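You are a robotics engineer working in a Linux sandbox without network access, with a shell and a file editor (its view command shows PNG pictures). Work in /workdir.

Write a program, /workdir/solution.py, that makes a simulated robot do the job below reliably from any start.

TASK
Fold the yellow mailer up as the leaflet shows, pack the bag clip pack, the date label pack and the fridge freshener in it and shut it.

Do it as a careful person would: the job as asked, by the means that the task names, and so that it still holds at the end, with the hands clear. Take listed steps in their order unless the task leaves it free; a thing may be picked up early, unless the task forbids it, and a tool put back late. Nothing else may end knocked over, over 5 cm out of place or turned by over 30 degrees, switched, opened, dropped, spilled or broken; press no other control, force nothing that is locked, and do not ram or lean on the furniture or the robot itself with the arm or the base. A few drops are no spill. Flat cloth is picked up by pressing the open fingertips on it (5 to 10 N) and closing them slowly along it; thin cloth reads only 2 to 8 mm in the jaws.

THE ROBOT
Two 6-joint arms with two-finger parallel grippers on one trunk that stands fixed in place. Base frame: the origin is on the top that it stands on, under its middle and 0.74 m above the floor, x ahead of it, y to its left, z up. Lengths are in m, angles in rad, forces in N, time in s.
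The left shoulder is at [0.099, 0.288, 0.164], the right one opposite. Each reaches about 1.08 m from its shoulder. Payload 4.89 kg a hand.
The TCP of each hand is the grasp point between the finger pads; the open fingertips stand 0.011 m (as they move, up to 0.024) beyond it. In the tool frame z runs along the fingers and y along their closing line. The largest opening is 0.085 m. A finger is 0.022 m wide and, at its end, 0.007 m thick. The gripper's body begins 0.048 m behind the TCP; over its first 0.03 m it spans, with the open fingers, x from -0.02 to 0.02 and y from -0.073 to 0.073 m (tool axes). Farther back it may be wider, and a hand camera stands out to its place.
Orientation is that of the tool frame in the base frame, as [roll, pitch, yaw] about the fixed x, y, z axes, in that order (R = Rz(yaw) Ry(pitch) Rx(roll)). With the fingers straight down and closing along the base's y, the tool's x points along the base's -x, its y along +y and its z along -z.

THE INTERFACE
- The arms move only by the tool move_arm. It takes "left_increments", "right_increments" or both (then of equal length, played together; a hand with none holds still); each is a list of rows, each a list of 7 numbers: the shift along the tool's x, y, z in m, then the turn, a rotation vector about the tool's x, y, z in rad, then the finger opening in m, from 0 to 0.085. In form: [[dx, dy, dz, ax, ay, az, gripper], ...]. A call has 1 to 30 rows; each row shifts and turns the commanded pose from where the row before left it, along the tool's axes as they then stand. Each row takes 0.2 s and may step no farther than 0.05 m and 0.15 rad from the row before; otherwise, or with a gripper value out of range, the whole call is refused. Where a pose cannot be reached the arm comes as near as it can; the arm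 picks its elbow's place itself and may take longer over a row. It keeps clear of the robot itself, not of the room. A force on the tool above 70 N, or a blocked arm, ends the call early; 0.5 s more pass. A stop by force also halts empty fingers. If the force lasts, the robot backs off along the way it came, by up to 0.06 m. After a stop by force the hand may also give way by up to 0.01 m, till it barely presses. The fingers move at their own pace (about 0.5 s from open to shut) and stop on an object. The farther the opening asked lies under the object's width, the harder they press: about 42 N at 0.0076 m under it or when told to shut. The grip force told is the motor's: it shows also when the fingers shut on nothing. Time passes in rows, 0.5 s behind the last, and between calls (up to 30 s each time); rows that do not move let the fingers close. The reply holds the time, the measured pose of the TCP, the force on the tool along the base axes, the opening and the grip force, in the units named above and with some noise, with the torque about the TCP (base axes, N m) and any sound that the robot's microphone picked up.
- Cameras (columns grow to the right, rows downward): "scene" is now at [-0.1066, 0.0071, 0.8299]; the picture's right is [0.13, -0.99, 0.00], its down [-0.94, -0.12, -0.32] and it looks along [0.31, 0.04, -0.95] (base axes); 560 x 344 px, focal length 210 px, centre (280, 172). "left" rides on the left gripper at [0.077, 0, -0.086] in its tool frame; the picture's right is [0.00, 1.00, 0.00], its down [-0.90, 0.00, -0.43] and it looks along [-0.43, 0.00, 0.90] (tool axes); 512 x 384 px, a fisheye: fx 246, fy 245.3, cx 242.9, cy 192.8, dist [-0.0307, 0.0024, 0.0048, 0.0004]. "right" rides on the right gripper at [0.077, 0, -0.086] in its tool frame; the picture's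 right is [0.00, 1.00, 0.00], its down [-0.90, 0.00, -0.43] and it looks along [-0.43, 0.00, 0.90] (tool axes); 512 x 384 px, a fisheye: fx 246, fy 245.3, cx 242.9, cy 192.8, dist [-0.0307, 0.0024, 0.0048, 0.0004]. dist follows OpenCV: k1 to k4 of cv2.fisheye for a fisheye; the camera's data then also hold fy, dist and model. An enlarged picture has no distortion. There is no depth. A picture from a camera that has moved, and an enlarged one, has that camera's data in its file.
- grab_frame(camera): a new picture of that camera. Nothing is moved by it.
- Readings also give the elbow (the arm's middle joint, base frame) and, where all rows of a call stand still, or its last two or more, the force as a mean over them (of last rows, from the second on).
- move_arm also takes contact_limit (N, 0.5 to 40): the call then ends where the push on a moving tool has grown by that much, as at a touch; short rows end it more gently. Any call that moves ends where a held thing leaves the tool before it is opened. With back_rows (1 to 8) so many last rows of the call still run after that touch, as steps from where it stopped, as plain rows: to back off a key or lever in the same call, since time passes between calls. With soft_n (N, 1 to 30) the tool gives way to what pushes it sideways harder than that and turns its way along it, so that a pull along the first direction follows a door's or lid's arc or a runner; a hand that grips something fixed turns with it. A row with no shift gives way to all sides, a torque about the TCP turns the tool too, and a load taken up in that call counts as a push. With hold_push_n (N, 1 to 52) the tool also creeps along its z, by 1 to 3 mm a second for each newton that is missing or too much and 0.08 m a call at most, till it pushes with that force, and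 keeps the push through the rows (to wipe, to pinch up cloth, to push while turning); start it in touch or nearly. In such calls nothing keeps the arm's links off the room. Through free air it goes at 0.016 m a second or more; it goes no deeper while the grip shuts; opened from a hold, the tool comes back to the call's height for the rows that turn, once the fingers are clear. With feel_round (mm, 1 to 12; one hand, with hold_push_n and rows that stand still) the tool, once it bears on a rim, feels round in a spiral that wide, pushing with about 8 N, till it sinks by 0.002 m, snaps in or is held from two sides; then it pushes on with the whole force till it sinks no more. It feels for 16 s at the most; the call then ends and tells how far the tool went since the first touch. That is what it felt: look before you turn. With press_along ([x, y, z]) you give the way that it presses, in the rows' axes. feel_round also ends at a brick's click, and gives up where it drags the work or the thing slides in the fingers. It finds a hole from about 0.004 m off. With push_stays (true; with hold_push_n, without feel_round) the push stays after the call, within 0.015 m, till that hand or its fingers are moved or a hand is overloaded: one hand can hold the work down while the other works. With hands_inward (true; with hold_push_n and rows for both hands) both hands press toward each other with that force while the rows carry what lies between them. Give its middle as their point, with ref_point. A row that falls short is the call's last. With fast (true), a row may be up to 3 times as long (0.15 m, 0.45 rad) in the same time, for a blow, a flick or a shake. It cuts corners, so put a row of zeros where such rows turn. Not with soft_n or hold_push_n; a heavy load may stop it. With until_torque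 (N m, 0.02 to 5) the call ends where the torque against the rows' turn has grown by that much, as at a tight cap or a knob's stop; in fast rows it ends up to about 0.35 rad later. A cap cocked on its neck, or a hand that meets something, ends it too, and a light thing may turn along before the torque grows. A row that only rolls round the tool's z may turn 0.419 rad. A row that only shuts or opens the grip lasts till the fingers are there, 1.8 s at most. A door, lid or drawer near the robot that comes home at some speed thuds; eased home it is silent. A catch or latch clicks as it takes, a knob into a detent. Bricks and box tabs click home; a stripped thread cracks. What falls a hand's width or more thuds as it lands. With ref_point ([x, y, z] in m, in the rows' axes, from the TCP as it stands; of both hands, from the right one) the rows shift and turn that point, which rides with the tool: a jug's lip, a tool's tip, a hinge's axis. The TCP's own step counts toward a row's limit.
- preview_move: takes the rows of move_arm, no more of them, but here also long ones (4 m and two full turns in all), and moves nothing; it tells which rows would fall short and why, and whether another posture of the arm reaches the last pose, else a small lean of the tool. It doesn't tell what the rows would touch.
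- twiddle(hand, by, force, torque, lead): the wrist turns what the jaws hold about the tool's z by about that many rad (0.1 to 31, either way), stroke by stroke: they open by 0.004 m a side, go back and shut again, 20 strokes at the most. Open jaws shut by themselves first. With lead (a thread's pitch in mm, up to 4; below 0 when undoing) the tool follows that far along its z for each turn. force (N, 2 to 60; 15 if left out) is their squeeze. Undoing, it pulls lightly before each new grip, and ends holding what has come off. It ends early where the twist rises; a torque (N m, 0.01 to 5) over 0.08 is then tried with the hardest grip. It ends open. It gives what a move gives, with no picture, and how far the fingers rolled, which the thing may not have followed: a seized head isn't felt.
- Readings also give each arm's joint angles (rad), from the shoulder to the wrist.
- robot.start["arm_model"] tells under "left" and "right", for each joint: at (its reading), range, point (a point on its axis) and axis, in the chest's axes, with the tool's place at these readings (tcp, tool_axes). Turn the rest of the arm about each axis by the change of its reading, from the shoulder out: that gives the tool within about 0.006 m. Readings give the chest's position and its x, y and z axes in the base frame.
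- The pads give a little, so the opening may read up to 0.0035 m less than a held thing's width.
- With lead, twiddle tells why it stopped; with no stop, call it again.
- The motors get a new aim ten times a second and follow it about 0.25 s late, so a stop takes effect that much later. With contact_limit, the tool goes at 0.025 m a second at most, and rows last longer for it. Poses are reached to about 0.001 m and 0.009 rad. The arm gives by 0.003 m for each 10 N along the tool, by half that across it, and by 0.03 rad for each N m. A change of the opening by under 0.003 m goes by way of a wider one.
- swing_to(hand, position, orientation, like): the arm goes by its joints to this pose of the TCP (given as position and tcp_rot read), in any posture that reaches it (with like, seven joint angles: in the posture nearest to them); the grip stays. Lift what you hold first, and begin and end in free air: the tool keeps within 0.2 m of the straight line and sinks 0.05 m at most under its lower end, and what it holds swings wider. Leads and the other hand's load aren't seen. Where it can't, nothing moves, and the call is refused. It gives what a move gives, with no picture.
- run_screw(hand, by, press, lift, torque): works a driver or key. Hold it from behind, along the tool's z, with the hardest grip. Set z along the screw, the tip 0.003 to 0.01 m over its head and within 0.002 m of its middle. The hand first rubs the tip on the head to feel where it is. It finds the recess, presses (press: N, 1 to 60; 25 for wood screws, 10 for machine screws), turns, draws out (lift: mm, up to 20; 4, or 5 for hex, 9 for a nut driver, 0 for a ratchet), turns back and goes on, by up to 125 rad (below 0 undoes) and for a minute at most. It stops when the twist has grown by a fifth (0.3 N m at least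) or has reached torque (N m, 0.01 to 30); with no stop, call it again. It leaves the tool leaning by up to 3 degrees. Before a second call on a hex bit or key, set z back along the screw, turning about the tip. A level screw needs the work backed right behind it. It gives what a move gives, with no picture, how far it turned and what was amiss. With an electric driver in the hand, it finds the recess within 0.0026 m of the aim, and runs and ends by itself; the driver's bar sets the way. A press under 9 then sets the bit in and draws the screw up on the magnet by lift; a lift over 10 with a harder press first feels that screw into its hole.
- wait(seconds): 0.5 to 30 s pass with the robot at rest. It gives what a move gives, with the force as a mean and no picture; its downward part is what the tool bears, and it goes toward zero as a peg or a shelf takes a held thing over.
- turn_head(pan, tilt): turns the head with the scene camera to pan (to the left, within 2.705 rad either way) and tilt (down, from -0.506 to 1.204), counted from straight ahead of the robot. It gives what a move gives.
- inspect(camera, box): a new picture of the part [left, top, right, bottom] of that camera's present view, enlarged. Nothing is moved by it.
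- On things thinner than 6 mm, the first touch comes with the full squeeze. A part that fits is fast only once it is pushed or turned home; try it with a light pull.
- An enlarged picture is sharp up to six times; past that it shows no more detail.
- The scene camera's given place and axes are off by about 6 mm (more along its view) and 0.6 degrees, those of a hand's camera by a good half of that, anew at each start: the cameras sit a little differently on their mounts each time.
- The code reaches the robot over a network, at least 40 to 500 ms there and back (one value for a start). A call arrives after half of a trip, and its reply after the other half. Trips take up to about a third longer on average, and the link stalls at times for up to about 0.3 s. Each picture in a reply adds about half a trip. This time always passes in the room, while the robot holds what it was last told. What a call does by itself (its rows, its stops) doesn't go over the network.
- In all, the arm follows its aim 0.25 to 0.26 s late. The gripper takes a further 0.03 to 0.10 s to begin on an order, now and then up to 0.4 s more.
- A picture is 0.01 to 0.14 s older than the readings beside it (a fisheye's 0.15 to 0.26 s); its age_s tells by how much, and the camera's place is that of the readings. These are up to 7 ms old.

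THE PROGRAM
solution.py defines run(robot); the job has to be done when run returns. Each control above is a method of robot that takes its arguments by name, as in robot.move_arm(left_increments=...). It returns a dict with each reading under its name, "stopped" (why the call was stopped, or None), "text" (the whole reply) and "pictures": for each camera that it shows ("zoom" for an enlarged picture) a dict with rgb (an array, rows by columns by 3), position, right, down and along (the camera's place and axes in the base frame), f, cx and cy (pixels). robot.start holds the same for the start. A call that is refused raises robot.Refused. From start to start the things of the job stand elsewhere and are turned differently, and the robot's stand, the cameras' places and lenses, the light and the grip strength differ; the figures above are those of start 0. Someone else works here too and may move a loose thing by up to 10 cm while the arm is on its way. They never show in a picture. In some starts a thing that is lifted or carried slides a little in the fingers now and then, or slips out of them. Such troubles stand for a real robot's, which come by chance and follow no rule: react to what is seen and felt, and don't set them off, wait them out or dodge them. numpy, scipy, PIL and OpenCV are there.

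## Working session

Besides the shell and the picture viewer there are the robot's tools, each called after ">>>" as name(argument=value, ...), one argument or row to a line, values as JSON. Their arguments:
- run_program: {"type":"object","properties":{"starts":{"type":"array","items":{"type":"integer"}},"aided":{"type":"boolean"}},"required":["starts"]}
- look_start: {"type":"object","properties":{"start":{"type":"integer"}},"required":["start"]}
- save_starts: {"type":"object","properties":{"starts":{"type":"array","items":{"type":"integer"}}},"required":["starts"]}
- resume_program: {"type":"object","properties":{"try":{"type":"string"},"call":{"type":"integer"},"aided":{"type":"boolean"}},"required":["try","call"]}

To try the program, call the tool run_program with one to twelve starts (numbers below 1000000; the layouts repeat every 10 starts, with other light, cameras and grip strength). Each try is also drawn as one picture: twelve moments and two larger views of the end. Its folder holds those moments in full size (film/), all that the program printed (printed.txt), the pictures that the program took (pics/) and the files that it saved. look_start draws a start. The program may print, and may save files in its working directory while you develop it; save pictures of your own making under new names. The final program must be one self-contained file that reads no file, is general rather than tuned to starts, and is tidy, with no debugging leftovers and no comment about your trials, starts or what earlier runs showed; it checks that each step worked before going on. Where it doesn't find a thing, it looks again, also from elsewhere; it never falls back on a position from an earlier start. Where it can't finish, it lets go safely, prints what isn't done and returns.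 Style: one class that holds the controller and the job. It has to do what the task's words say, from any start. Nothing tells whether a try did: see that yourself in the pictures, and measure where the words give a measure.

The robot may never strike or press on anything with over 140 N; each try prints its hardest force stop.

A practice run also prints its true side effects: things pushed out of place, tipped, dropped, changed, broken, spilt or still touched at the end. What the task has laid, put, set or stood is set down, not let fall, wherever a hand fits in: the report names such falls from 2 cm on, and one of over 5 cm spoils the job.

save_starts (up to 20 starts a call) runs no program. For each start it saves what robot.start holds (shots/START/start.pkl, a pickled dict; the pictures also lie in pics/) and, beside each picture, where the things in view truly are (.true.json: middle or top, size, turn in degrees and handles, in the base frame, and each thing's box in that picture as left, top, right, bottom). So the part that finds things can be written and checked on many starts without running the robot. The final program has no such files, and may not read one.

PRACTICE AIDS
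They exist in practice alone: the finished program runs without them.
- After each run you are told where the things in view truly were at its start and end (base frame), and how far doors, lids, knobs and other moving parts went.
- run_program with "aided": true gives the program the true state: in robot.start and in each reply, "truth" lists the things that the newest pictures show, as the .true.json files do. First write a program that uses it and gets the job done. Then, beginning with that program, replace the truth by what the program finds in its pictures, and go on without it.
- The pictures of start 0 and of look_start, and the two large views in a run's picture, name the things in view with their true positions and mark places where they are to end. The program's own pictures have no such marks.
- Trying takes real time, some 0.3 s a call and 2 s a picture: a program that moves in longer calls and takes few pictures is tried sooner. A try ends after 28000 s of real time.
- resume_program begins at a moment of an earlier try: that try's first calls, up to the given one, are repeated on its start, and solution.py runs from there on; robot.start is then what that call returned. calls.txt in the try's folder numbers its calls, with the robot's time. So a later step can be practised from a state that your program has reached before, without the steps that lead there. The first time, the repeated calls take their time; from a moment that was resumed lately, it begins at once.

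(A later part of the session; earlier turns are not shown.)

```bash
cd /workdir && cat src/30_fold.py src/40_sides.py
```

```text
    # ---- Holding the mailer down ----

    def on_top(self, point, tool, opening=0.0):
        """The tips resting on a level face, round this point of the mailer."""
        rise = PAD[0] * abs(tool[2, 0]) + (PAD[1] + opening / 2) * abs(tool[2, 1])
        return self.at(point + rise * UP + (opening > 0) * tips_short(opening) * tool[:, 2], tool, opening)

    def press(self, hand, pose, newtons=26):
        """From just above it, press the tips on a spot."""
        tip, tool, opening = pose
        depth = min(newtons, 26) / STIFFNESS
        self.go(hand, *[(tip + height * UP, tool, opening) for height in (0.012, 0.004, 0.0, -0.5 * depth, -depth)])
        self.bear_down(hand, newtons)

    def bear_down(self, hand, newtons):
        for _ in range(4):
            missing = newtons - self.force(hand)[2]
            if missing < 0.15 * newtons:
                return
            self.go(hand, self.shifted(hand, -UP * min(0.005, 1.1 * missing / STIFFNESS)))
        if self.force(hand)[2] < 0.5 * newtons:
            raise Failed(f"the {self.real(hand)} hand finds nothing to press on")

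    def release(self, hand, rise=0.03):
        """Lift the tips off; open ones have been spread by the push and so are told to open a little."""
        opening = self.opening[hand] and min(0.085, self.reply[hand + "_gripper_width"] + 0.005)
        tip, tool = self.measured(hand)
        self.move({hand: [(tip + 0.002 * UP, tool, opening)]})
        self.go(hand, self.shifted(hand, rise * UP))

    def best_path(self, hand, options, other):
        """Of several ways to do a step, given in the mailer's axes, the one with the most room."""
        paths = [[self.at(*pose) for pose in path] for path in options]
        return max(paths, key=lambda path: self.room_for(hand, path[::3] + path[-1:], self.arm(OTHER[hand], other)))

    def hold_and_approach(self, holder, hold, start, newtons=26):
        """Hold the mailer with one hand, with the other one ready to begin."""
        if self.force(holder)[2] > 10 and np.linalg.norm((self.measured(holder)[0] - hold[0])[:2]) < 0.012:
            self.travel(OTHER[holder], start)
            return self.bear_down(holder, newtons)
        for hand in HANDS:
            if self.force(hand)[2] > 5:
                self.release(hand)
        self.approach({holder: (hold[0] + 0.03 * UP, *hold[1:]), OTHER[holder]: start})
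        self.confirm()
        self.press(holder, hold, newtons)

    def follow(self, hand, path, **options):
        self.go(hand, *[self.at(*pose) for pose in path], **options)

    def draw_back(self):
        """Let go of the card and take the hands up, the one last that holds it down."""
        for hand in sorted(HANDS, key=lambda hand: self.force(hand)[2] > 5):
            if self.carried == hand:
                self.put_back(hand)
            if self.opening[hand] < 0.02 and self.reply[hand + "_gripper_width"] > 0.0015:
                self.move({hand: [self.shifted(hand, 0, 0.045)]})
            if self.force(hand)[2] > 5:
                self.release(hand)
            if self.aim[hand][0][2] < 0.16:
                rise = max(0.04, 0.13 - self.aim[hand][0][2])
                pose = self.backed(self.shifted(hand, 0), rise)
                if joints_for(hand, *pose[:2]) is None or self.wall_gap(self.arm(hand, pose)) < 0.01:
                    pose = self.shifted(hand, rise * UP)
                self.move({hand: [pose]}, step=0.015)

    def lean_on(self, hand, out, newtons, most):
        """Creep inward till the fingers push with this force; an edge has to be met within most."""
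        tip, tool = self.aim[hand]
        for _ in range(4):
            self.go(hand, *[self.shifted(hand, 0)] * 9, hold_push_n=newtons, press_along=tool.T @ -out)
            if (tip - self.aim[hand][0]) @ out > most:
                break
            if self.force(hand) @ out > newtons - 2.5:
                return
        raise Failed("the fingers missed the edge of the card")

    def scoop(self, hand, hold, hinge, out, length, top, cameras):
        """Take a flat panel's edge up by the friction of a pad, so that it stays a little off the table."""
        frame = turn(UP, self.place[2])
        angles, outward = np.linspace(0.06 / length, top, int(top * length / 0.9) + 2), frame @ out
        ways = [[pad_on_edge(hinge, out, angle, length, leaning(out, 6, camera)) for angle in angles] for camera in cameras]
        tip, tool, opening = self.best_path(hand, ways, hold)[0]
        self.hold_and_approach(OTHER[hand], hold, (tip + 0.005 * outward + 0.035 * UP, tool, opening), 32)
        self.go(hand, *[(tip + 0.005 * outward + height * UP, tool, opening) for height in (0.012, 0.004, 0.001, -0.001)])
        for _ in range(4):
            if not 1.5 < self.force(hand)[2] < 5 and self.measured(hand)[0][2] > tip[2] - 0.005:
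                self.go(hand, self.shifted(hand, UP * (self.force(hand)[2] - 3.5) / 2500))
        self.lean_on(hand, outward, 12, 0.016)
        off = self.aim[hand][0] - tip
        for low, high in zip(angles, angles[1:]):
            shares = np.linspace(0, 1, 11)[1:] ** 1.5 if low == angles[0] else np.array([0.12, 0.3, 0.55, 0.8, 1.0])
            poses = [self.at(*pad_on_edge(hinge, out, angle, length, frame.T @ tool)) for angle in low + shares * (high - low)]
            self.go(hand, *[(at + off, tool, opening) for at, _, _ in poses])
            if self.force(hand) @ outward < 1.8:
                break
            radial = np.cos(np.radians(high)) * outward + np.sin(np.radians(high)) * UP
            off = off + 0.00015 * (self.force(hand) @ radial - 11) * outward
        self.go(hand, self.shifted(hand, 0.008 * outward), self.shifted(hand, 0.025 * outward + 0.02 * UP))

    def free_edge(self, panel, point, hinge, out):
        """Angle and distance from a crease to the underside of a free edge, as the card now stands."""
        rotation, shift = panel_frames((0, 0, 0), self.creases)[panel]
        chord = rotation @ point + shift - hinge - CARD / 2 * UP
        return np.degrees(np.arctan2(chord[2], chord @ out)), np.hypot(chord[2], chord @ out)

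    def edge_height(self, panel, point):
        return outer_face(self.creases, panel, *point[:2])[0][2]

    def under_edge(self, hinge, out, angle, length, tool):
        """How far the tips can reach past an edge and still clear the table."""
        room = on_edge(hinge, out, angle, length, tool)[2] - PAD[0] * abs(tool[2, 0]) - 0.002
        if room < 0.003:
            raise Failed("the card lies too flat for a finger to get under it")
        return min(0.022, room / -tool[2, 2])

    # ---- Front and back walls ----

    def work_line(self):
        """Where across the blank the left hand fits in between the mast and its own base."""
        return max(0.026, self.place[1] - 0.123)

    def hold_floor(self):
        return self.on_top(np.array([self.work_line() + 0.004, 0.034, CARD]), leaning(unit(X + Y), 25, unit(X + Y)))

    def scoop_end(self, end):
        """Lift the edge of the front wall (end -1) or of the tuck flap (end 1) off the table."""
        length, top = (WALL, 48) if end < 0 else (FLAP_END - LID, 39)
        self.loose = ("front",) if end < 0 else ("lid", "flap")
        self.scoop("left", self.hold_floor(), np.array([self.work_line(), -HALF_Y if end < 0 else LID, 0]), end * Y, length, top, (X, -X))
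        self.creases.update({"front": 20} if end < 0 else {"lid": 8})
        self.locate()

    def hold_side(self):
        return self.on_top(np.array([0.205, 0, CARD]), leaning(X, 12, X), 0.062)

    def overhangs(self):
        return self.at(FLAP_END * Y, np.eye(3))[0][0] > self.table[1] + 0.04

    def raise_back(self):
        """Swing back wall, lid and flap up by the flap's edge, without sliding on it, so that the lid stays straight."""
        hinge, outward = np.array([0.055, HALF_Y, 0]), turn(UP, self.place[2]) @ Y
        start, length = self.free_edge("flap", FLAP_END * Y, hinge, Y)
        behind = self.walls[1] - self.at(FLAP_END * Y, np.eye(3))[0][0]
        leans = [np.interp(behind, (0.07, 0.13), ends) for ends in ((-3, 8), (22, 31), (35, 35))]

        def tool(angle):
            return leaning(Y, 40 if self.overhangs() else np.interp(angle, (28, 66, 90), leans), -Y)

        overlap = 0.025 if self.overhangs() else self.under_edge(hinge, Y, start, length, tool(start))
        first = self.at(on_edge(hinge, Y, start, length, tool(start), overlap), tool(start))
        self.hold_and_approach("right", self.hold_side(), self.backed((first[0] + 0.01 * outward, *first[1:]), 0.05))
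        self.loose = ("back", "lid", "flap")
        self.go("left", *[self.backed((first[0] + 0.01 * outward, *first[1:]), back) for back in (0.008, 0)])
        if self.overhangs():
            self.go("left", first)
        else:
            self.lean_on("left", outward, 5, 0.03)
        off = self.aim["left"][0] - first[0]
        poses = [self.at(on_edge(hinge, Y, angle, length + np.interp(angle - start, (0, 8, 40), (0, -0.0015, 0.002)), tool(angle), overlap), tool(angle))
                 for angle in start + (58 - start) * np.linspace(0, 1, 26)[1:] ** 1.3]
        self.go("left", *[(tip + off, *rest) for tip, *rest in poses])
        self.check("rising", "left")
        radius = length - overlap + 0.003
        self.follow("left", [(on_panel(hinge, Y, angle, radius + 0.00006 * (angle - 60), tool(angle)), tool(angle)) for angle in range(64, 137, 6)])
        self.check("up", "left")
        self.follow("left", [(on_panel(hinge, Y, angle, radius, tool(angle)), tool(angle)) for angle in range(124, 75, -12)] +
                    [(on_panel(hinge, Y, 74, length + 0.035, tool(76)), tool(76))])
        self.creases["back"] = 62
        self.locate()
        self.expect(self.creases["back"] > 40, "the back wall has not come up")

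    def fold_back(self):
        hinge, start = np.array([0.08, HALF_Y, 0]), self.creases["back"]
        angles = [start - 10, *np.linspace(start, 124, 8), *np.linspace(128, OVERFOLD["back"], 9), OVERFOLD["back"]]
        tools = [leaning(Y, np.interp(angle, (70, 140), (46, 30)), Y) for angle in angles]
        poses = [self.at(on_wall(hinge, Y, angle, tool), tool) for angle, tool in zip(angles, tools)]
        self.hold_and_approach("right", self.hold_side(), self.backed(poses[0], 0.05), 34)
        self.loose = ("back", "lid", "flap")
        self.go("left", *poses, step=0.02)
        self.check("over", "left")
        self.go("left", *poses[-4::-2], poses[0], self.backed(poses[0], 0.05), step=0.025)
        self.creases.update({"back": 76, ("back ear", 1): -6, ("back ear", -1): -6})
        self.locate()
        self.expect(self.creases["back"] > 62, "the back wall does not stay up")

    def fold_front(self):
        hinge, tool = np.array([self.work_line(), -HALF_Y, 0]), leaning(-Y, 28, -Y)
        start = self.creases["front"]
        overlap = min(0.014, self.under_edge(hinge, -Y, start, WALL, tool))
        first = on_edge(hinge, -Y, start, WALL, tool, overlap) - 0.012 * Y
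        self.hold_and_approach("right", self.hold_floor(), self.at(first + 0.04 * UP, tool), 30)
        self.loose = ("front",)
        self.creases.update({"front": 82, ("front ear", 1): -19, ("front ear", -1): -19})
        rising = [(on_edge(hinge, -Y, angle, WALL - 0.002, tool, overlap), tool) for angle in np.arange(start, 60, 8)]
        angles = (*range(65, 125, 10), *np.linspace(126, OVERFOLD["front"], 11), OVERFOLD["front"])
        over = [(on_wall(hinge, -Y, angle, tool), tool) for angle in angles]
        self.follow("left", [(first, tool)] + rising + over, step=0.012)
        self.check("over", "left")
        self.follow("left", over[-4::-2] + over[:1] + [(over[0][0] + 0.06 * UP, tool)], step=0.02)
        self.locate()
        self.expect(self.creases["front"] > 70, "the front wall does not stay up")

    def front_wall(self):
        self.bring_to(FOR_WALLS)
        if self.creases["front"] < 14:
            self.scoop_end(-1)
        if self.creases["front"] < 78:
            self.fold_front()

    def back_wall(self):
        self.bring_to(FOR_WALLS)
        if self.creases["back"] < 40:
            if not self.overhangs() and self.edge_height("flap", FLAP_END * Y) < 0.012:
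                self.scoop_end(1)
            self.raise_back()
        self.fold_back()

    # ---- Moving the box by one of its walls ----

    def box_room(self, hand, grip, route):
        """The room that an arm has while it leads the box along a route with this grip."""
        here, rooms = self.place, []
        for self.place in route:
            pose = self.at(*grip)
            room = self.room_for(hand, [pose], self.arm(OTHER[hand], self.rest_poses(OTHER[hand])[0]))
            if room > -1:
                room = min(room, point_gap(tuple(part[:9] for part in self.arm(hand, pose)), self.obstacles()))
            rooms.append(room)
        self.place = here
        return min(rooms)

    def squeeze(self, hand, thickness):
        """Shut the fingers, all in one go so that they press with their whole force, on a wall this thick."""
        self.go(hand, self.shifted(hand, 0, 0.0))
        if not -0.0022 < self.reply[hand + "_gripper_width"] - thickness < 0.002:
            raise Failed("the fingers missed the wall")

    def pinch_front(self, hand, grip, look=False):
        """Take the front wall between the fingers from above, which stands it upright."""
        tip, tool, _ = self.at(grip[0] - 0.012 * Y, grip[1])
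        self.travel(hand, (tip + 0.055 * UP, tool, 0.05))
        if look:
            self.confirm()
        self.go(hand, *[(tip + height * UP, tool, 0.05) for height in (0.04, 0.025, 0.01, 0)], self.at(*grip, 0.035))
        self.squeeze(hand, CARD)
        self.creases["front"] = 82

    def lead(self, hand, grip, goal):
        """Slide the box, held by a wall, to another place."""
        poses = []
        for self.place in route_between(self.place, goal):
            poses.append(self.at(*grip[:2]))
        self.go(hand, *poses, poses[-1])

    def unpinch(self, hand):
        self.go(hand, self.shifted(hand, 0, 0.035))
        self.go(hand, self.shifted(hand, 0.065 * UP), step=0.025)

    def shift_box(self, goal):
        route = route_between(self.place, goal)
        grips = [(hand, (np.array([x, -HALF_Y, 0.045]), axes(-UP, camera)))
                 for hand in HANDS for x in (0.05, -0.05) for camera in (X, -X)]
        hand, grip = max(grips, key=lambda each: self.box_room(*each, route[[0, len(route) // 2, -1]]))
        self.draw_back()
        self.make_way(hand)
        self.pinch_front(hand, grip, look=True)
        self.lead(hand, grip, goal)
        self.unpinch(hand)

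    def bring_to(self, goal, slack=0.012):
        """Get the mailer to a place, by whatever part of it can be held by now."""
        self.place[2] = goal[2] + (self.place[2] - goal[2] + 180) % 360 - 180
        if np.abs((self.place - goal) / (slack, slack, 400 * slack)).max() < 1:
            return
        if self.creases["front"] > 55:
            self.shift_box(goal)
        else:
            self.draw_back()
            return self.slide_blank()
        self.locate()

    # ---- Ears and side walls ----

    def side_hold(self, side):
        """For the first side the other hand presses the floor down; for the second, the first side."""
        return self.on_top(np.array([-0.055, 0, CARD]), leaning(-Y, 4, -Y), 0.05) if side > 0 else self.hold_rim(1, 11)

    def fold_ear(self, side, end):
        hand, wall = HANDS[side > 0], "back" if end > 0 else "front"
        path = [self.at(*pose) for pose in ear_path(side, end, self.creases[wall], 156)]
        self.hold_and_approach(OTHER[hand], self.side_hold(side), self.backed(path[0], 0.04))
        self.loose = (ear := (wall + " ear", side),)
        self.go(hand, *path, path[-1], step=0.014)
        self.check("ear", hand)
        self.go(hand, *path[-3:12:-2], path[12], self.backed(path[12], 0.09), step=0.02)
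        self.creases[ear] = 80
        self.locate()
        self.expect(self.creases[ear] > 74, "an ear does not stay in")

    def scoop_side(self, side):
        self.loose = (("outer", side), ("inner", side))
        self.scoop(HANDS[side > 0], self.side_hold(side), np.array([side * 0.18, 0, 0]), side * X, SIDE_END - 0.18, 50, (-Y,))
        self.creases["inner", side] = 15
        self.locate()

    def raise_side(self, side):
        """Stand the inner wall up, pinch it, and lift the outer wall by it."""
        hand, out, hinge = HANDS[side > 0], side * X, np.array([side * 0.18, 0, 0])
        start, length = self.free_edge(("inner", side), SIDE_END * out, hinge, out)
        tool, outward = leaning(out, 10, -Y), turn(UP, self.place[2]) @ out
        overlap = min(0.016, self.under_edge(hinge, out, start, length, tool))
        first = self.at(*pad_on_edge(hinge, out, start, length, tool, 0.06, overlap))
        self.hold_and_approach(OTHER[hand], self.side_hold(side), self.backed((first[0] + 0.008 * outward, *first[1:]), 0.04))
        self.loose = (("outer", side), ("inner", side))
        self.go(hand, *[self.backed((first[0] + 0.008 * outward, *first[1:]), back) for back in (0.008, 0)])
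        self.lean_on(hand, outward, 5, 0.025)
        off = self.aim[hand][0] - first[0]
        poses = [self.at(*pad_on_edge(hinge, out, angle, length, tool, 0.06, np.interp(angle, (45, 80), (overlap, 0.03))))
                 for angle in start + (80 - start) * np.linspace(0, 1, 20)[1:] ** 1.3]

        def pinched(angle, lean, opening=0.0):
            a, tool = np.radians(angle), leaning(out, lean, -Y)
            crease = HALF_X * out + (WALL_TOP - HALF_X + 0.003) * (np.cos(a) * out + np.sin(a) * UP) + CARD / 2 * UP
            return self.at(crease - 0.043 * tool[:, 2], tool, opening)

        self.go(hand, *[(tip + off, *rest) for tip, *rest in poses], pinched(0, 10, 0.04), pinched(0, 10, 0.03))
        self.check("standing", hand)
        self.squeeze(hand, CARD)
        self.go(hand, *[pinched(angle, np.interp(angle, (0, 75), (10, -12))) for angle in range(5, 76, 5)], step=0.012)
        self.check("up", hand)
        self.go(hand, pinched(60, 0), pinched(45, 10))
        self.go(hand, self.shifted(hand, 0, 0.06))
        self.go(hand, self.backed(self.shifted(hand, 0.015 * outward), 0.05))
        self.creases.update({("outer", side): 36, ("inner", side): 29})
        self.locate()
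        self.expect(self.creases["outer", side] > 22, "a side wall has not come up")

    def roll_side(self, side):
        """Stand a side wall up and roll its inner wall over till it nearly meets the ears."""
        hand, start = HANDS[side > 0], self.creases["outer", side]
        path = [self.at(*pose) for pose in (reroll_path(side, start - 8) if self.creases["inner", side] > 48 else roll_path(side, start - 10))]
        self.hold_and_approach(OTHER[hand], self.side_hold(side), self.backed(path[0], 0.05))
        self.loose = (("outer", side), ("inner", side))
        self.go(hand, *path[:-5], step=0.012)
        self.go(hand, *path[-5:], path[-1], step=0.006)
        self.check("rolled", hand)
        self.creases.update({("outer", side): 88, ("top", side): 16, ("inner", side): 108, ("front ear", side): 90, ("back ear", side): 90})

    def hold_back_wall(self, other=None):
        """From the left, pinch the back wall and its open ear, which stands the wall upright. other: where the right hand waits."""
        tip, tool = np.array([-0.091, HALF_Y, 0.028]), leaning(-X, 55, -X)
        wide = self.at(tip + 0.014 * Y, tool, 0.065)
        if other:
            self.approach({"left": self.backed(wide, 0.085), "right": other})
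            self.confirm()
        else:
            self.travel("left", self.backed(wide, 0.085))
        self.go("left", wide, self.at(tip, tool, 0.04), step=0.02)
        self.squeeze("left", CARD)
        self.creases["back"] = 88

    @staticmethod
    def side_grip(side, lean, height):
        return np.array([side * 0.0995, 0, height]), turn(X, lean) @ axes(-UP, -Y)

    def press_home(self, hand):
        """Press till both tabs have clicked and sit firmly. Where friction holds the wall up, easing off lets it settle."""
        clicks = self.clicks
        for _ in range(3):
            for _ in range(9):
                if self.force(hand)[2] > (24 if self.clicks >= clicks + 2 else 43):
                    break
                self.go(hand, *[self.shifted(hand, -0.0035 * UP)] * 2)
            home = self.clicks >= clicks + 2
            self.check("pressed", hand)
            for _ in range(3):
                if self.force(hand)[2] > 12:
                    self.go(hand, *[self.shifted(hand, 0.0035 * UP)] * 2)
            if home:
                return True
        return self.clicks > clicks

    def lock_side(self, side):
        """Pinch the rolled wall flat, then slide down it till the palm presses its top and the tabs click home."""
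        hand = HANDS[side > 0]
        tip, tool = self.side_grip(side, 18, 0.036)
        self.go(hand, self.at(tip - side * 0.0135 * X + 0.006 * UP, tool, 0.042), self.at(tip - side * 0.0065 * X, tool, 0.036), step=0.006)
        for lean in (18, 10, 24):
            self.go(hand, self.shifted(hand, 0, 0.0))
            self.go(hand, self.at(tip, tool))
            self.expect(0.006 < self.reply[hand + "_gripper_width"] < 0.016, "a side wall is not rolled in between the fingers")
            self.check("shut", hand)
            self.go(hand, self.at(tip, tool, 0.014))
            self.go(hand, self.at(*self.side_grip(side, lean, 0.016), 0.014), step=0.006)
            self.go(hand, self.shifted(hand, 0, DOUBLE_WALL - 0.001))
            home = self.press_home(hand)
            self.go(hand, self.shifted(hand, 0.003 * UP), self.shifted(hand, 0.006 * UP, 0.016))
            self.go(hand, self.at(tip, tool, 0.016), step=0.008)
            if home:
                break
        self.go(hand, self.shifted(hand, 0, 0.045))
        self.go(hand, self.backed(self.shifted(hand, 0), 0.07), step=0.025)
        self.draw_back()
        self.creases.update({("outer", side): 90, ("top", side): 79, ("inner", side): 101, "front": 83, "back": 83})
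        self.loose = (("outer", side),)
        self.locate()
        if self.creases["outer", side] < 82:
            self.creases.update({("top", side): 42, ("inner", side): 72})
            raise Failed("the tabs of a side wall did not click home")
        self.creases["outer", side] = 90
        self.locked.append(side)

    def bend_lid_back(self):
        """With the back wall held, bend the lid back a little, out of the way of the hands."""
        self.bring_to(FOR_RIGHT, 0.02)
        hinge, tool = np.array([0.02, HALF_Y, WALL]), leaning(-Y, 30, -Y)
        start = min(52, 150 - self.creases["back"] - self.creases["lid"])
        path = [self.at(on_panel(hinge, -Y, angle, 0.085, tool), tool) for angle in np.linspace(start, 131, 8)]
        self.hold_back_wall(self.backed(path[0], 0.06))
        self.loose = ("lid", "flap")
        self.go("right", *path, path[-1], step=0.02)
        self.check("lid back", "right")
        self.go("right", *path[-2:1:-1])
        self.draw_back()
        self.creases.update(back=83, lid=-15)
        self.locate()
        self.expect(self.creases["back"] + self.creases["lid"] < 78, "the lid does not stay back")

    def side_wall(self, side):
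        """Ears in, outer wall up, inner wall rolled in till its tabs click."""
        self.bring_to(FOR_RIGHT if side > 0 else FOR_LEFT)
        for end, ear in ((1, "back ear"), (-1, "front ear")):
            if self.creases[ear, side] < 74:
                self.fold_ear(side, end)
        if self.creases["outer", side] < 22:
            if self.edge_height(("inner", side), SIDE_END * side * X) < 0.012:
                self.scoop_side(side)
            self.raise_side(side)
        self.roll_side(side)
        if side > 0:
            # The wall's top only clears the ears while front and back wall stand upright; later the first side sees to that.
            self.release("left", 0.1)
            self.pinch_front("left", (np.array([-0.04, -HALF_Y, 0.045]), axes(-UP, -X)))
            self.unpinch("left")
            self.hold_back_wall()
        self.lock_side(side)
```

```bash
cd /workdir && sed -n 1,40p src/10_motion.py; cat src/15_look.py
```

```text
class MailerJob:
    """The controller of both arms, and the job."""

    def __init__(self, robot):
        self.robot = robot
        self.mirrored = False
        self.begin(robot.start)
        self.random = np.random.default_rng(0)
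        self.place = np.zeros(3)
        self.creases = dict(FLAT)
        self.packs = {}
        self.carried = self.taken = None
        self.clicks = 0
        self.dead_ends = []
        self.room = np.zeros((0, 3))
        self.table = (-0.2, 0.6, -0.8, 0.8)
        self.walls = (-1.0, 2.0)
        self.packed = []
        self.locked = []
        self.loose = ()
        self.calibrated = False
        self.overview = None
        self.mounts = {camera: np.zeros(6) for camera in ("scene", *HANDS)}
        self.mount_doubts = {"scene": np.array([0.006, 0.006, 0.012, 0.6, 0.6, 0.6]),
                             **dict.fromkeys(HANDS, np.repeat([0.0035, 0.35], 3))}

    @staticmethod
    def expect(condition, trouble):
        if not condition:
            raise Failed(trouble)

    # ---- The robot, seen directly or in the mirror ----

    def begin(self, reply):
        self.read(reply)
        self.aim = {hand: self.measured(hand) for hand in HANDS}
        self.opening = {hand: min(0.085, self.reply[hand + "_gripper_width"]) for hand in HANDS}


    # ---- Looking ----

    def view(self, camera, box=None):
        """A new picture, or an enlarged part of one, with the robot's own parts marked as hidden."""
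        return self.view_of(camera, self.picture(camera, box))

    def view_of(self, camera, picture):
        parts = [(MAST[0], MAST[0] + (MAST[1] - MAST[0]) * [[1], [1], [0.7]], MAST[2])]
        for hand in HANDS:
            start, end, radius = (part[:12 if hand == camera else 13] for part in self.arm(hand))
            parts.append((start, end, radius * np.where(np.arange(len(radius)) < 8, 1.12, 1)))
        view = make_view(picture, tuple(map(np.concatenate, zip(*parts))))
        view.camera, view.given = camera, (view.position, view.axes)
        view.mount = self.measured(camera)[1] if camera in HANDS else np.eye(3)
        return self.corrected(view, self.mounts[camera])

    @staticmethod
    def corrected(view, error):
        """Put a picture's camera where it really sits on its mount."""
        view.position, view.axes = view.given[0] + view.mount @ error[:3], turn(view.mount @ error[3:], 1) @ view.given[1]
        return view

    def close_up(self, points):
        """The scene camera's enlarged picture of these points."""
        pixels = projected(self.overview, points)
        size = np.array(self.overview.kinds.shape[::-1])
        low = np.clip(pixels.min(0) - 10, 0, size - 60)
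        return self.view("scene", [int(edge) for edge in (*low, *np.clip(pixels.max(0) + 10, low + 60, size))])

    def look_around(self):
        self.overview = self.view("scene")
        tiles = [self.close_up(grid(self.table[:2], (y - 0.27, y + 0.27), [0])) for y in (-0.5, 0, 0.5)]
        return tiles + [self.view(hand) for hand in HANDS]

    def lookouts(self):
        """Pictures of the whole table, with the hands at one place after another."""
        yield self.look_around()
        for spots in (((0.30, 0.45), (0.30, -0.45)), ((0.32, 0.12), (0.25, -0.66)), ((0.25, 0.66), (0.32, -0.12)),
                      ((-0.05, 0.72), (-0.05, -0.72))):
            for hand, (x, y) in sorted(zip(HANDS, spots), key=lambda each: -abs(each[1][1])):
                self.travel(hand, (np.array([x, y, 0.40]), axes(-UP, unit((0.06 - x, np.sign(y) * 0.42 - y, 0))), 0.07))
            yield self.look_around()

    def survey(self):
        """Find the table's edges, the blank, the leaflet and the packs."""
        farthest = max(self.robot.start[hand + "_position"][0] for hand in HANDS)
        self.read(self.robot.turn_head(pan=0.0, tilt=1.2))
        self.go_both({hand: [self.shifted(hand, (-0.04, 0, 0.40 - self.aim[hand][0][2]))] for hand in HANDS})
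        views = []
        for number, more in enumerate(self.lookouts()):
            views += more
            self.find_table(views, farthest)
            if self.find_blank(views):
                self.find_leaflet(views)
                if self.room[:, 1].sum() > 0 and not self.mirrored:
                    self.mirrored, self.room = True, self.room * MIRROR
                    self.begin(self.robot.wait(seconds=0.5))
                    return self.survey()
                if number and self.spot_packs(views, list(PACKS)):
                    return self.locate()
        raise Failed("the mailer and the three packs were not all found")

    def find_table(self, views, farthest):
        xs, ys = np.arange(-0.6, 0.9, 0.01), np.arange(-1.2, 1.2, 0.01)
        kinds = np.array([kinds_at(view, grid(xs, ys, [0])) for view in views]).reshape(len(views), len(xs), len(ys))
        top = np.isin(kinds, (TABLE, YELLOW)).sum(0) - 0.4 * np.isin(kinds, (GREY, WHITE)).sum(0)

        def extent(values, gains):
            middle = np.argmin(np.abs(values - 0.06))
            return values[middle - np.argmax(np.cumsum(gains[middle::-1]))], values[middle + np.argmax(np.cumsum(gains[middle:]))]

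        near, far = extent(xs, top[:, np.abs(ys) < 0.45].sum(1))
        self.table = (near, far, *extent(ys, top[(near < xs) & (xs < far)].sum(0)))
        # A wall may stand right at the table's far edge, unless a hand has been beyond it.
        self.walls = (min(near, -0.3), far + (0.005 if farthest < far + 0.03 else 0.5))

    def table_spots(self, step):
        return grid(np.arange(*self.table[:2], step), np.arange(*self.table[2:], step), [0])

    def find_blank(self, views):
        spots = self.table_spots(0.02)
        kinds = np.array([kinds_at(view, spots) for view in views])
        spots = spots[(kinds == YELLOW).sum(0) > (kinds == TABLE).sum(0)]
        places = (spots[:, None] + grid([0], [0], np.arange(-180, 180, 8))).reshape(-1, 3)
        score, place = best_match(views, blank_template(), places, (0.02, 0.02, 8))
        if score > 0.5:
            self.place = place
        return score > 0.5

    def find_leaflet(self, views):
        """The leaflet stands fixed on the table, in the arms' way; it is told from the blank by its drawings."""
        views = [copy.copy(view) for view in views]
        for view in views:
            blank = np.zeros(view.kinds.shape, np.uint8)
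            for _, _, _, outline in PANELS.values():
                corners = projected(view, placed(np.insert(outline_points(outline, 0.03), 2, 0, axis=1), self.place))
                cv2.fillPoly(blank, [corners.astype(np.int32)], 1)
            view.kinds = np.where(cv2.dilate(blank, np.ones((15, 15))) & (view.kinds == YELLOW), TABLE, view.kinds)
        spots = self.table_spots(0.025)
        drawn = np.array([kinds_at(view, spots + 0.05 * UP) == YELLOW for view in views]).any(0)
        spots = spots[cKDTree(spots[drawn]).query(spots)[0] < 0.13]
        # It stands along one of the table's long edges and faces the other one.
        spots[:, 2] = np.where(spots[:, 0] < np.mean(self.table[:2]), 90, 270)
        places = (spots[:, None] + grid([0], [0], np.arange(-30, 31, 10))).reshape(-1, 3)
        score, place = best_match(views, leaflet_template(), places, (0.025, 0.025, 10))
        face = leaflet_face(np.linspace(-0.215, 0.215, 12), np.linspace(0.005, 0.31, 8))
        self.room = placed(np.concatenate([face, face[::2] * (1, -0.25, 1) + (0, 0.195, 0)]), place) if score > 0.5 else np.zeros((0, 3))
        return score, place

    def spot_packs(self, views, names):
        """Search the whole table for these packs. Returns whether all of them were found."""
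        spots = self.table_spots(0.012)
        if self.creases["front"] > 45:
            spots = spots[np.abs(placed(spots - self.place * (1, 1, 0), (0, 0, -self.place[2]))[:, :2] / (HALF_X, HALF_Y)).max(1) > 1]
        kinds = np.array([kinds_at(view, spots + 0.017 * UP) for view in views])
        for name in names:
            self.packs.pop(name, None)
            coloured = spots[(kinds == PACK_COLOURS[name]).any(0)]
            likely = spots[cKDTree(coloured).query(spots)[0] < 0.026] if len(coloured) else coloured
            places = (likely[:, None] + grid([0], [0], np.arange(0, 180, 15))).reshape(-1, 3)
            score, place = best_match(views, pack_template(name), places, (0.012, 0.012, 15))
            if score > 1.1:
                self.packs[name] = place
        return all(name in self.packs for name in names)

    def find_packs(self):
        """Find anew every pack that is not in the mailer."""
        views = []
        for more in self.lookouts():
            views += more
            if self.spot_packs(views, [name for name in PACKS if name not in self.packed]):
                return
        raise Failed("a pack is lost")

    def look_at_pack(self, hand, name):
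        """Take a close look at a pack from a hand above it. Returns whether it is there."""
        places = self.packs[name] + grid(*[np.arange(-8, 9) * 0.004] * 2, np.arange(-28, 29, 7))
        score, place = best_match(self.view(hand), name, places, (0.004, 0.004, 7), match_closely)
        if score > 0.9:
            self.packs[name] = place
        return score > 0.9

    def doubts(self):
        """By how much each crease may have changed since it was last seen."""
        doubts = {name: 5.0 for name in FLAT}
        for side in (1, -1):
            chain = [("outer", side), ("top", side), ("inner", side)]
            if side in self.locked:
                doubts.update(dict.fromkeys(chain + [("front ear", side), ("back ear", side)], 0.3))
            elif abs(sum(self.creases[name] for name in chain)) < 4:
                doubts.update(dict.fromkeys(chain, 0.5))
            elif self.creases["inner", side] < 48:
                doubts["top", side] = 1.0
        if self.creases["front"] < 4:
            doubts = dict.fromkeys(FLAT, 0.3)
        return {**doubts, **dict.fromkeys(self.loose, 20.0)}

    def fit(self, views, place, creases, panels, reaches):
        """Fit the mailer's place and creases, and the cameras' mounts, to the edges of these panels in the pictures."""
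        count = 3 + len(FLAT)
        before = np.concatenate([place, list(creases.values()), *self.mounts.values()])
        doubt = np.concatenate([(0.02, 0.02, 10), list(self.doubts().values()), *self.mount_doubts.values()])
        now = before.copy()
        for reach in reaches:
            normal, aim = np.diag(doubt ** -2.0), (before - now) / doubt ** 2
            for view in views:
                own = count + 6 * list(self.mounts).index(view.camera) + np.arange(6)
                rows = edge_equations(self.corrected(view, now[own]), now[:3], dict(zip(FLAT, now[3:])), reach, panels)
                rows[:, count:-1] = rows[:, count:-1] @ np.kron(np.eye(2), view.mount)
                used = np.r_[:count, own]
                normal[np.ix_(used, used)] += rows[:, :-1].T @ rows[:, :-1]
                aim[used] += rows[:, :-1].T @ rows[:, -1]
            now += np.linalg.solve(normal, aim)
        spread, creases = np.sqrt(np.diag(np.linalg.inv(normal))), dict(zip(FLAT, now[3:]))
        found = edges_found(views, now[:3], creases, 0.002, panels)
        return SimpleNamespace(place=now[:3], creases=creases, mounts=dict(zip(self.mounts, now[count:].reshape(-1, 6))),
                               spread=dict(zip(FLAT, spread[3:])), share=found.sum() / (len(found) + 15))

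    def carried_by(self, names):
        return np.any([~CARRIES["floor"]] + [CARRIES[name] for name in names], axis=0)

    def fit_place(self, views):
        """Fit the panels that have not just been folded; if they are not where they were, search round about."""
        steady = ~self.carried_by(self.loose)
        found = self.fit(views, self.place, self.creases, steady, (0.014, 0.009, 0.006, 0.004, 0.003, 0.002))
        if found.share < 0.7:
            points = np.concatenate([PANEL_POINTS[name][::4] @ rotation.T + shift for (name, (rotation, shift)), used
                                     in zip(panel_frames((0, 0, 0), self.creases).items(), steady) if used])
            most = 176 if self.creases["front"] < 4 else 48
            places = self.place + grid(*[np.arange(-9, 10) * 0.016] * 2, np.arange(-most, most + 1, 8))
            place = best_match(views, template((points, {YELLOW: 1, TABLE: -2, WHITE: -1})), places, (0.016, 0.016, 8))[1]
            other = self.fit(views, place, self.creases, steady, (0.014, 0.009, 0.006, 0.004, 0.003, 0.002))
            found = other if other.share > found.share + 0.03 else found
        return found

    def fit_mailer(self, views, trust):
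        """Fit the mailer's place, try all angles for the creases that have just been folded, and fit everything.

        trust: how much it counts, for each degree, that a crease ends where folding usually leaves it.
        """
        found = self.fit_place(views)
        creases = dict(found.creases)
        for view in views:
            self.corrected(view, found.mounts[view.camera])
        for name in self.loose:
            panels = CARRIES[name] & ~self.carried_by([other for other in self.loose if other != name and carries(name, other)])
            angles = np.arange(-30, 130, 1.5 if name in ("back", "lid") else 2.5)
            scores = [(edges_found(views, found.place, shape, 0.003, panels) - 0.42).sum() - 0.5 * table_through(views, found.place, shape, panels)
                      for shape in ({**creases, name: angle} for angle in angles)]
            creases[name] = angles[np.argmax(scores - trust * np.abs(angles - self.creases[name]))]
        return self.fit(views, found.place, creases, CARRIES["floor"], (0.008, 0.005, 0.003, 0.002, 0.002))

    def mailer_views(self):
        return [self.close_up(self.mailer_points())] + [self.view(hand) for hand in HANDS]

    def viewpoints(self, hand):
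        """Poses from which a hand's camera looks at the mailer from the side, the nearest first."""
        scene, poses = (0.07, self.arm(OTHER[hand]), self.obstacles()), []
        for out in map(heading, range(0, 360, 45)):
            for height in (0.17, 0.24, 0.31):
                pose = self.at(0.06 * out + height * UP, leaning(out, 20, out), 0.07)
                if (self.clearances(hand, joints_for(hand, *pose[:2]), *scene) > (0.01, 0.01, 0.015, 0.03, 0.03, 0.03, 0.03, 0)).all():
                    poses.append(pose)
                    break
        here = joints_for(hand, *self.aim[hand])
        return sorted(poses, key=lambda pose: joint_distance(here, joints_for(hand, *pose[:2])))

    def more_views(self, hands):
        for hand in hands:
            for pose in self.viewpoints(hand)[:3]:
                try:
                    self.travel(hand, pose)
                except NoWay:
                    break
                yield self.view(hand)

    def locate(self, trust=0.07):
        """Find the mailer and the angles of its creases. Where the pictures leave doubt, look from other sides too."""
        views = self.mailer_views()
        others = self.more_views([hand for hand in HANDS if self.force(hand)[2] < 5 and self.carried != hand])
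        while True:
            found = self.fit_mailer(views, trust)
            in_sight = [name for name in self.loose if name != "flap" or lid_rise(found.creases) > 11]
            if found.share > 0.52 and all(found.spread[name] < 1.9 for name in in_sight):
                break
            view = next(others, None)
            if view is None:
                if found.share < 0.42 and self.creases["back"] > 40:
                    self.loose = tuple(name for name in FLAT if name in self.loose or carries("back", name) and self.doubts()[name] > 1)
                self.expect(found.share > 0.42, "the mailer is not seen well enough")
                break
            views = views + [view]
        self.place, self.creases, self.loose = found.place, found.creases, ()

    def confirm(self):
        """With the hands about to touch it, make sure that nobody has moved the mailer."""
        found = self.fit_place(self.mailer_views())
        off = np.abs(found.place - self.place) / ((0.004, 0.004, 2) if self.calibrated else (0.012, 0.012, 4))
        self.expect(found.share < 0.45 or off.max() < 1, "the mailer has been moved")

    def calibrate(self):
        """Look at the flat blank from several sides, to learn how the cameras really sit on their mounts."""
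        views = []
        for hand in HANDS:
            self.make_way(hand)
            poses = self.viewpoints(hand)
            chosen = poses[:1]
            for _ in range(2):
                chosen.append(max(poses, key=lambda pose: min(np.linalg.norm(pose[1] - other[1]) for other in chosen)))
            for pose in sorted(chosen, key=lambda pose: joints_for(hand, *pose[:2])[5]):
                self.travel(hand, pose)
                views.append(self.view(hand))
            self.travel(hand, self.rest_poses(hand)[0])
        views.append(self.close_up(placed(FLAT_POINTS, self.place)))
        found = self.fit(views, self.place, self.creases, CARRIES["floor"], (0.014, 0.009, 0.006, 0.004, 0.003, 0.002, 0.002))
        self.expect(min(edges_found([view], found.place, FLAT, 0.002, CARRIES["floor"]).mean() for view in views) > 0.6,
                    "the pictures of the blank do not agree")
        self.place, self.mounts, self.calibrated = found.place, found.mounts, True
        self.mount_doubts = {camera: np.repeat([0.0006, 0.06], 3) for camera in self.mounts}
```

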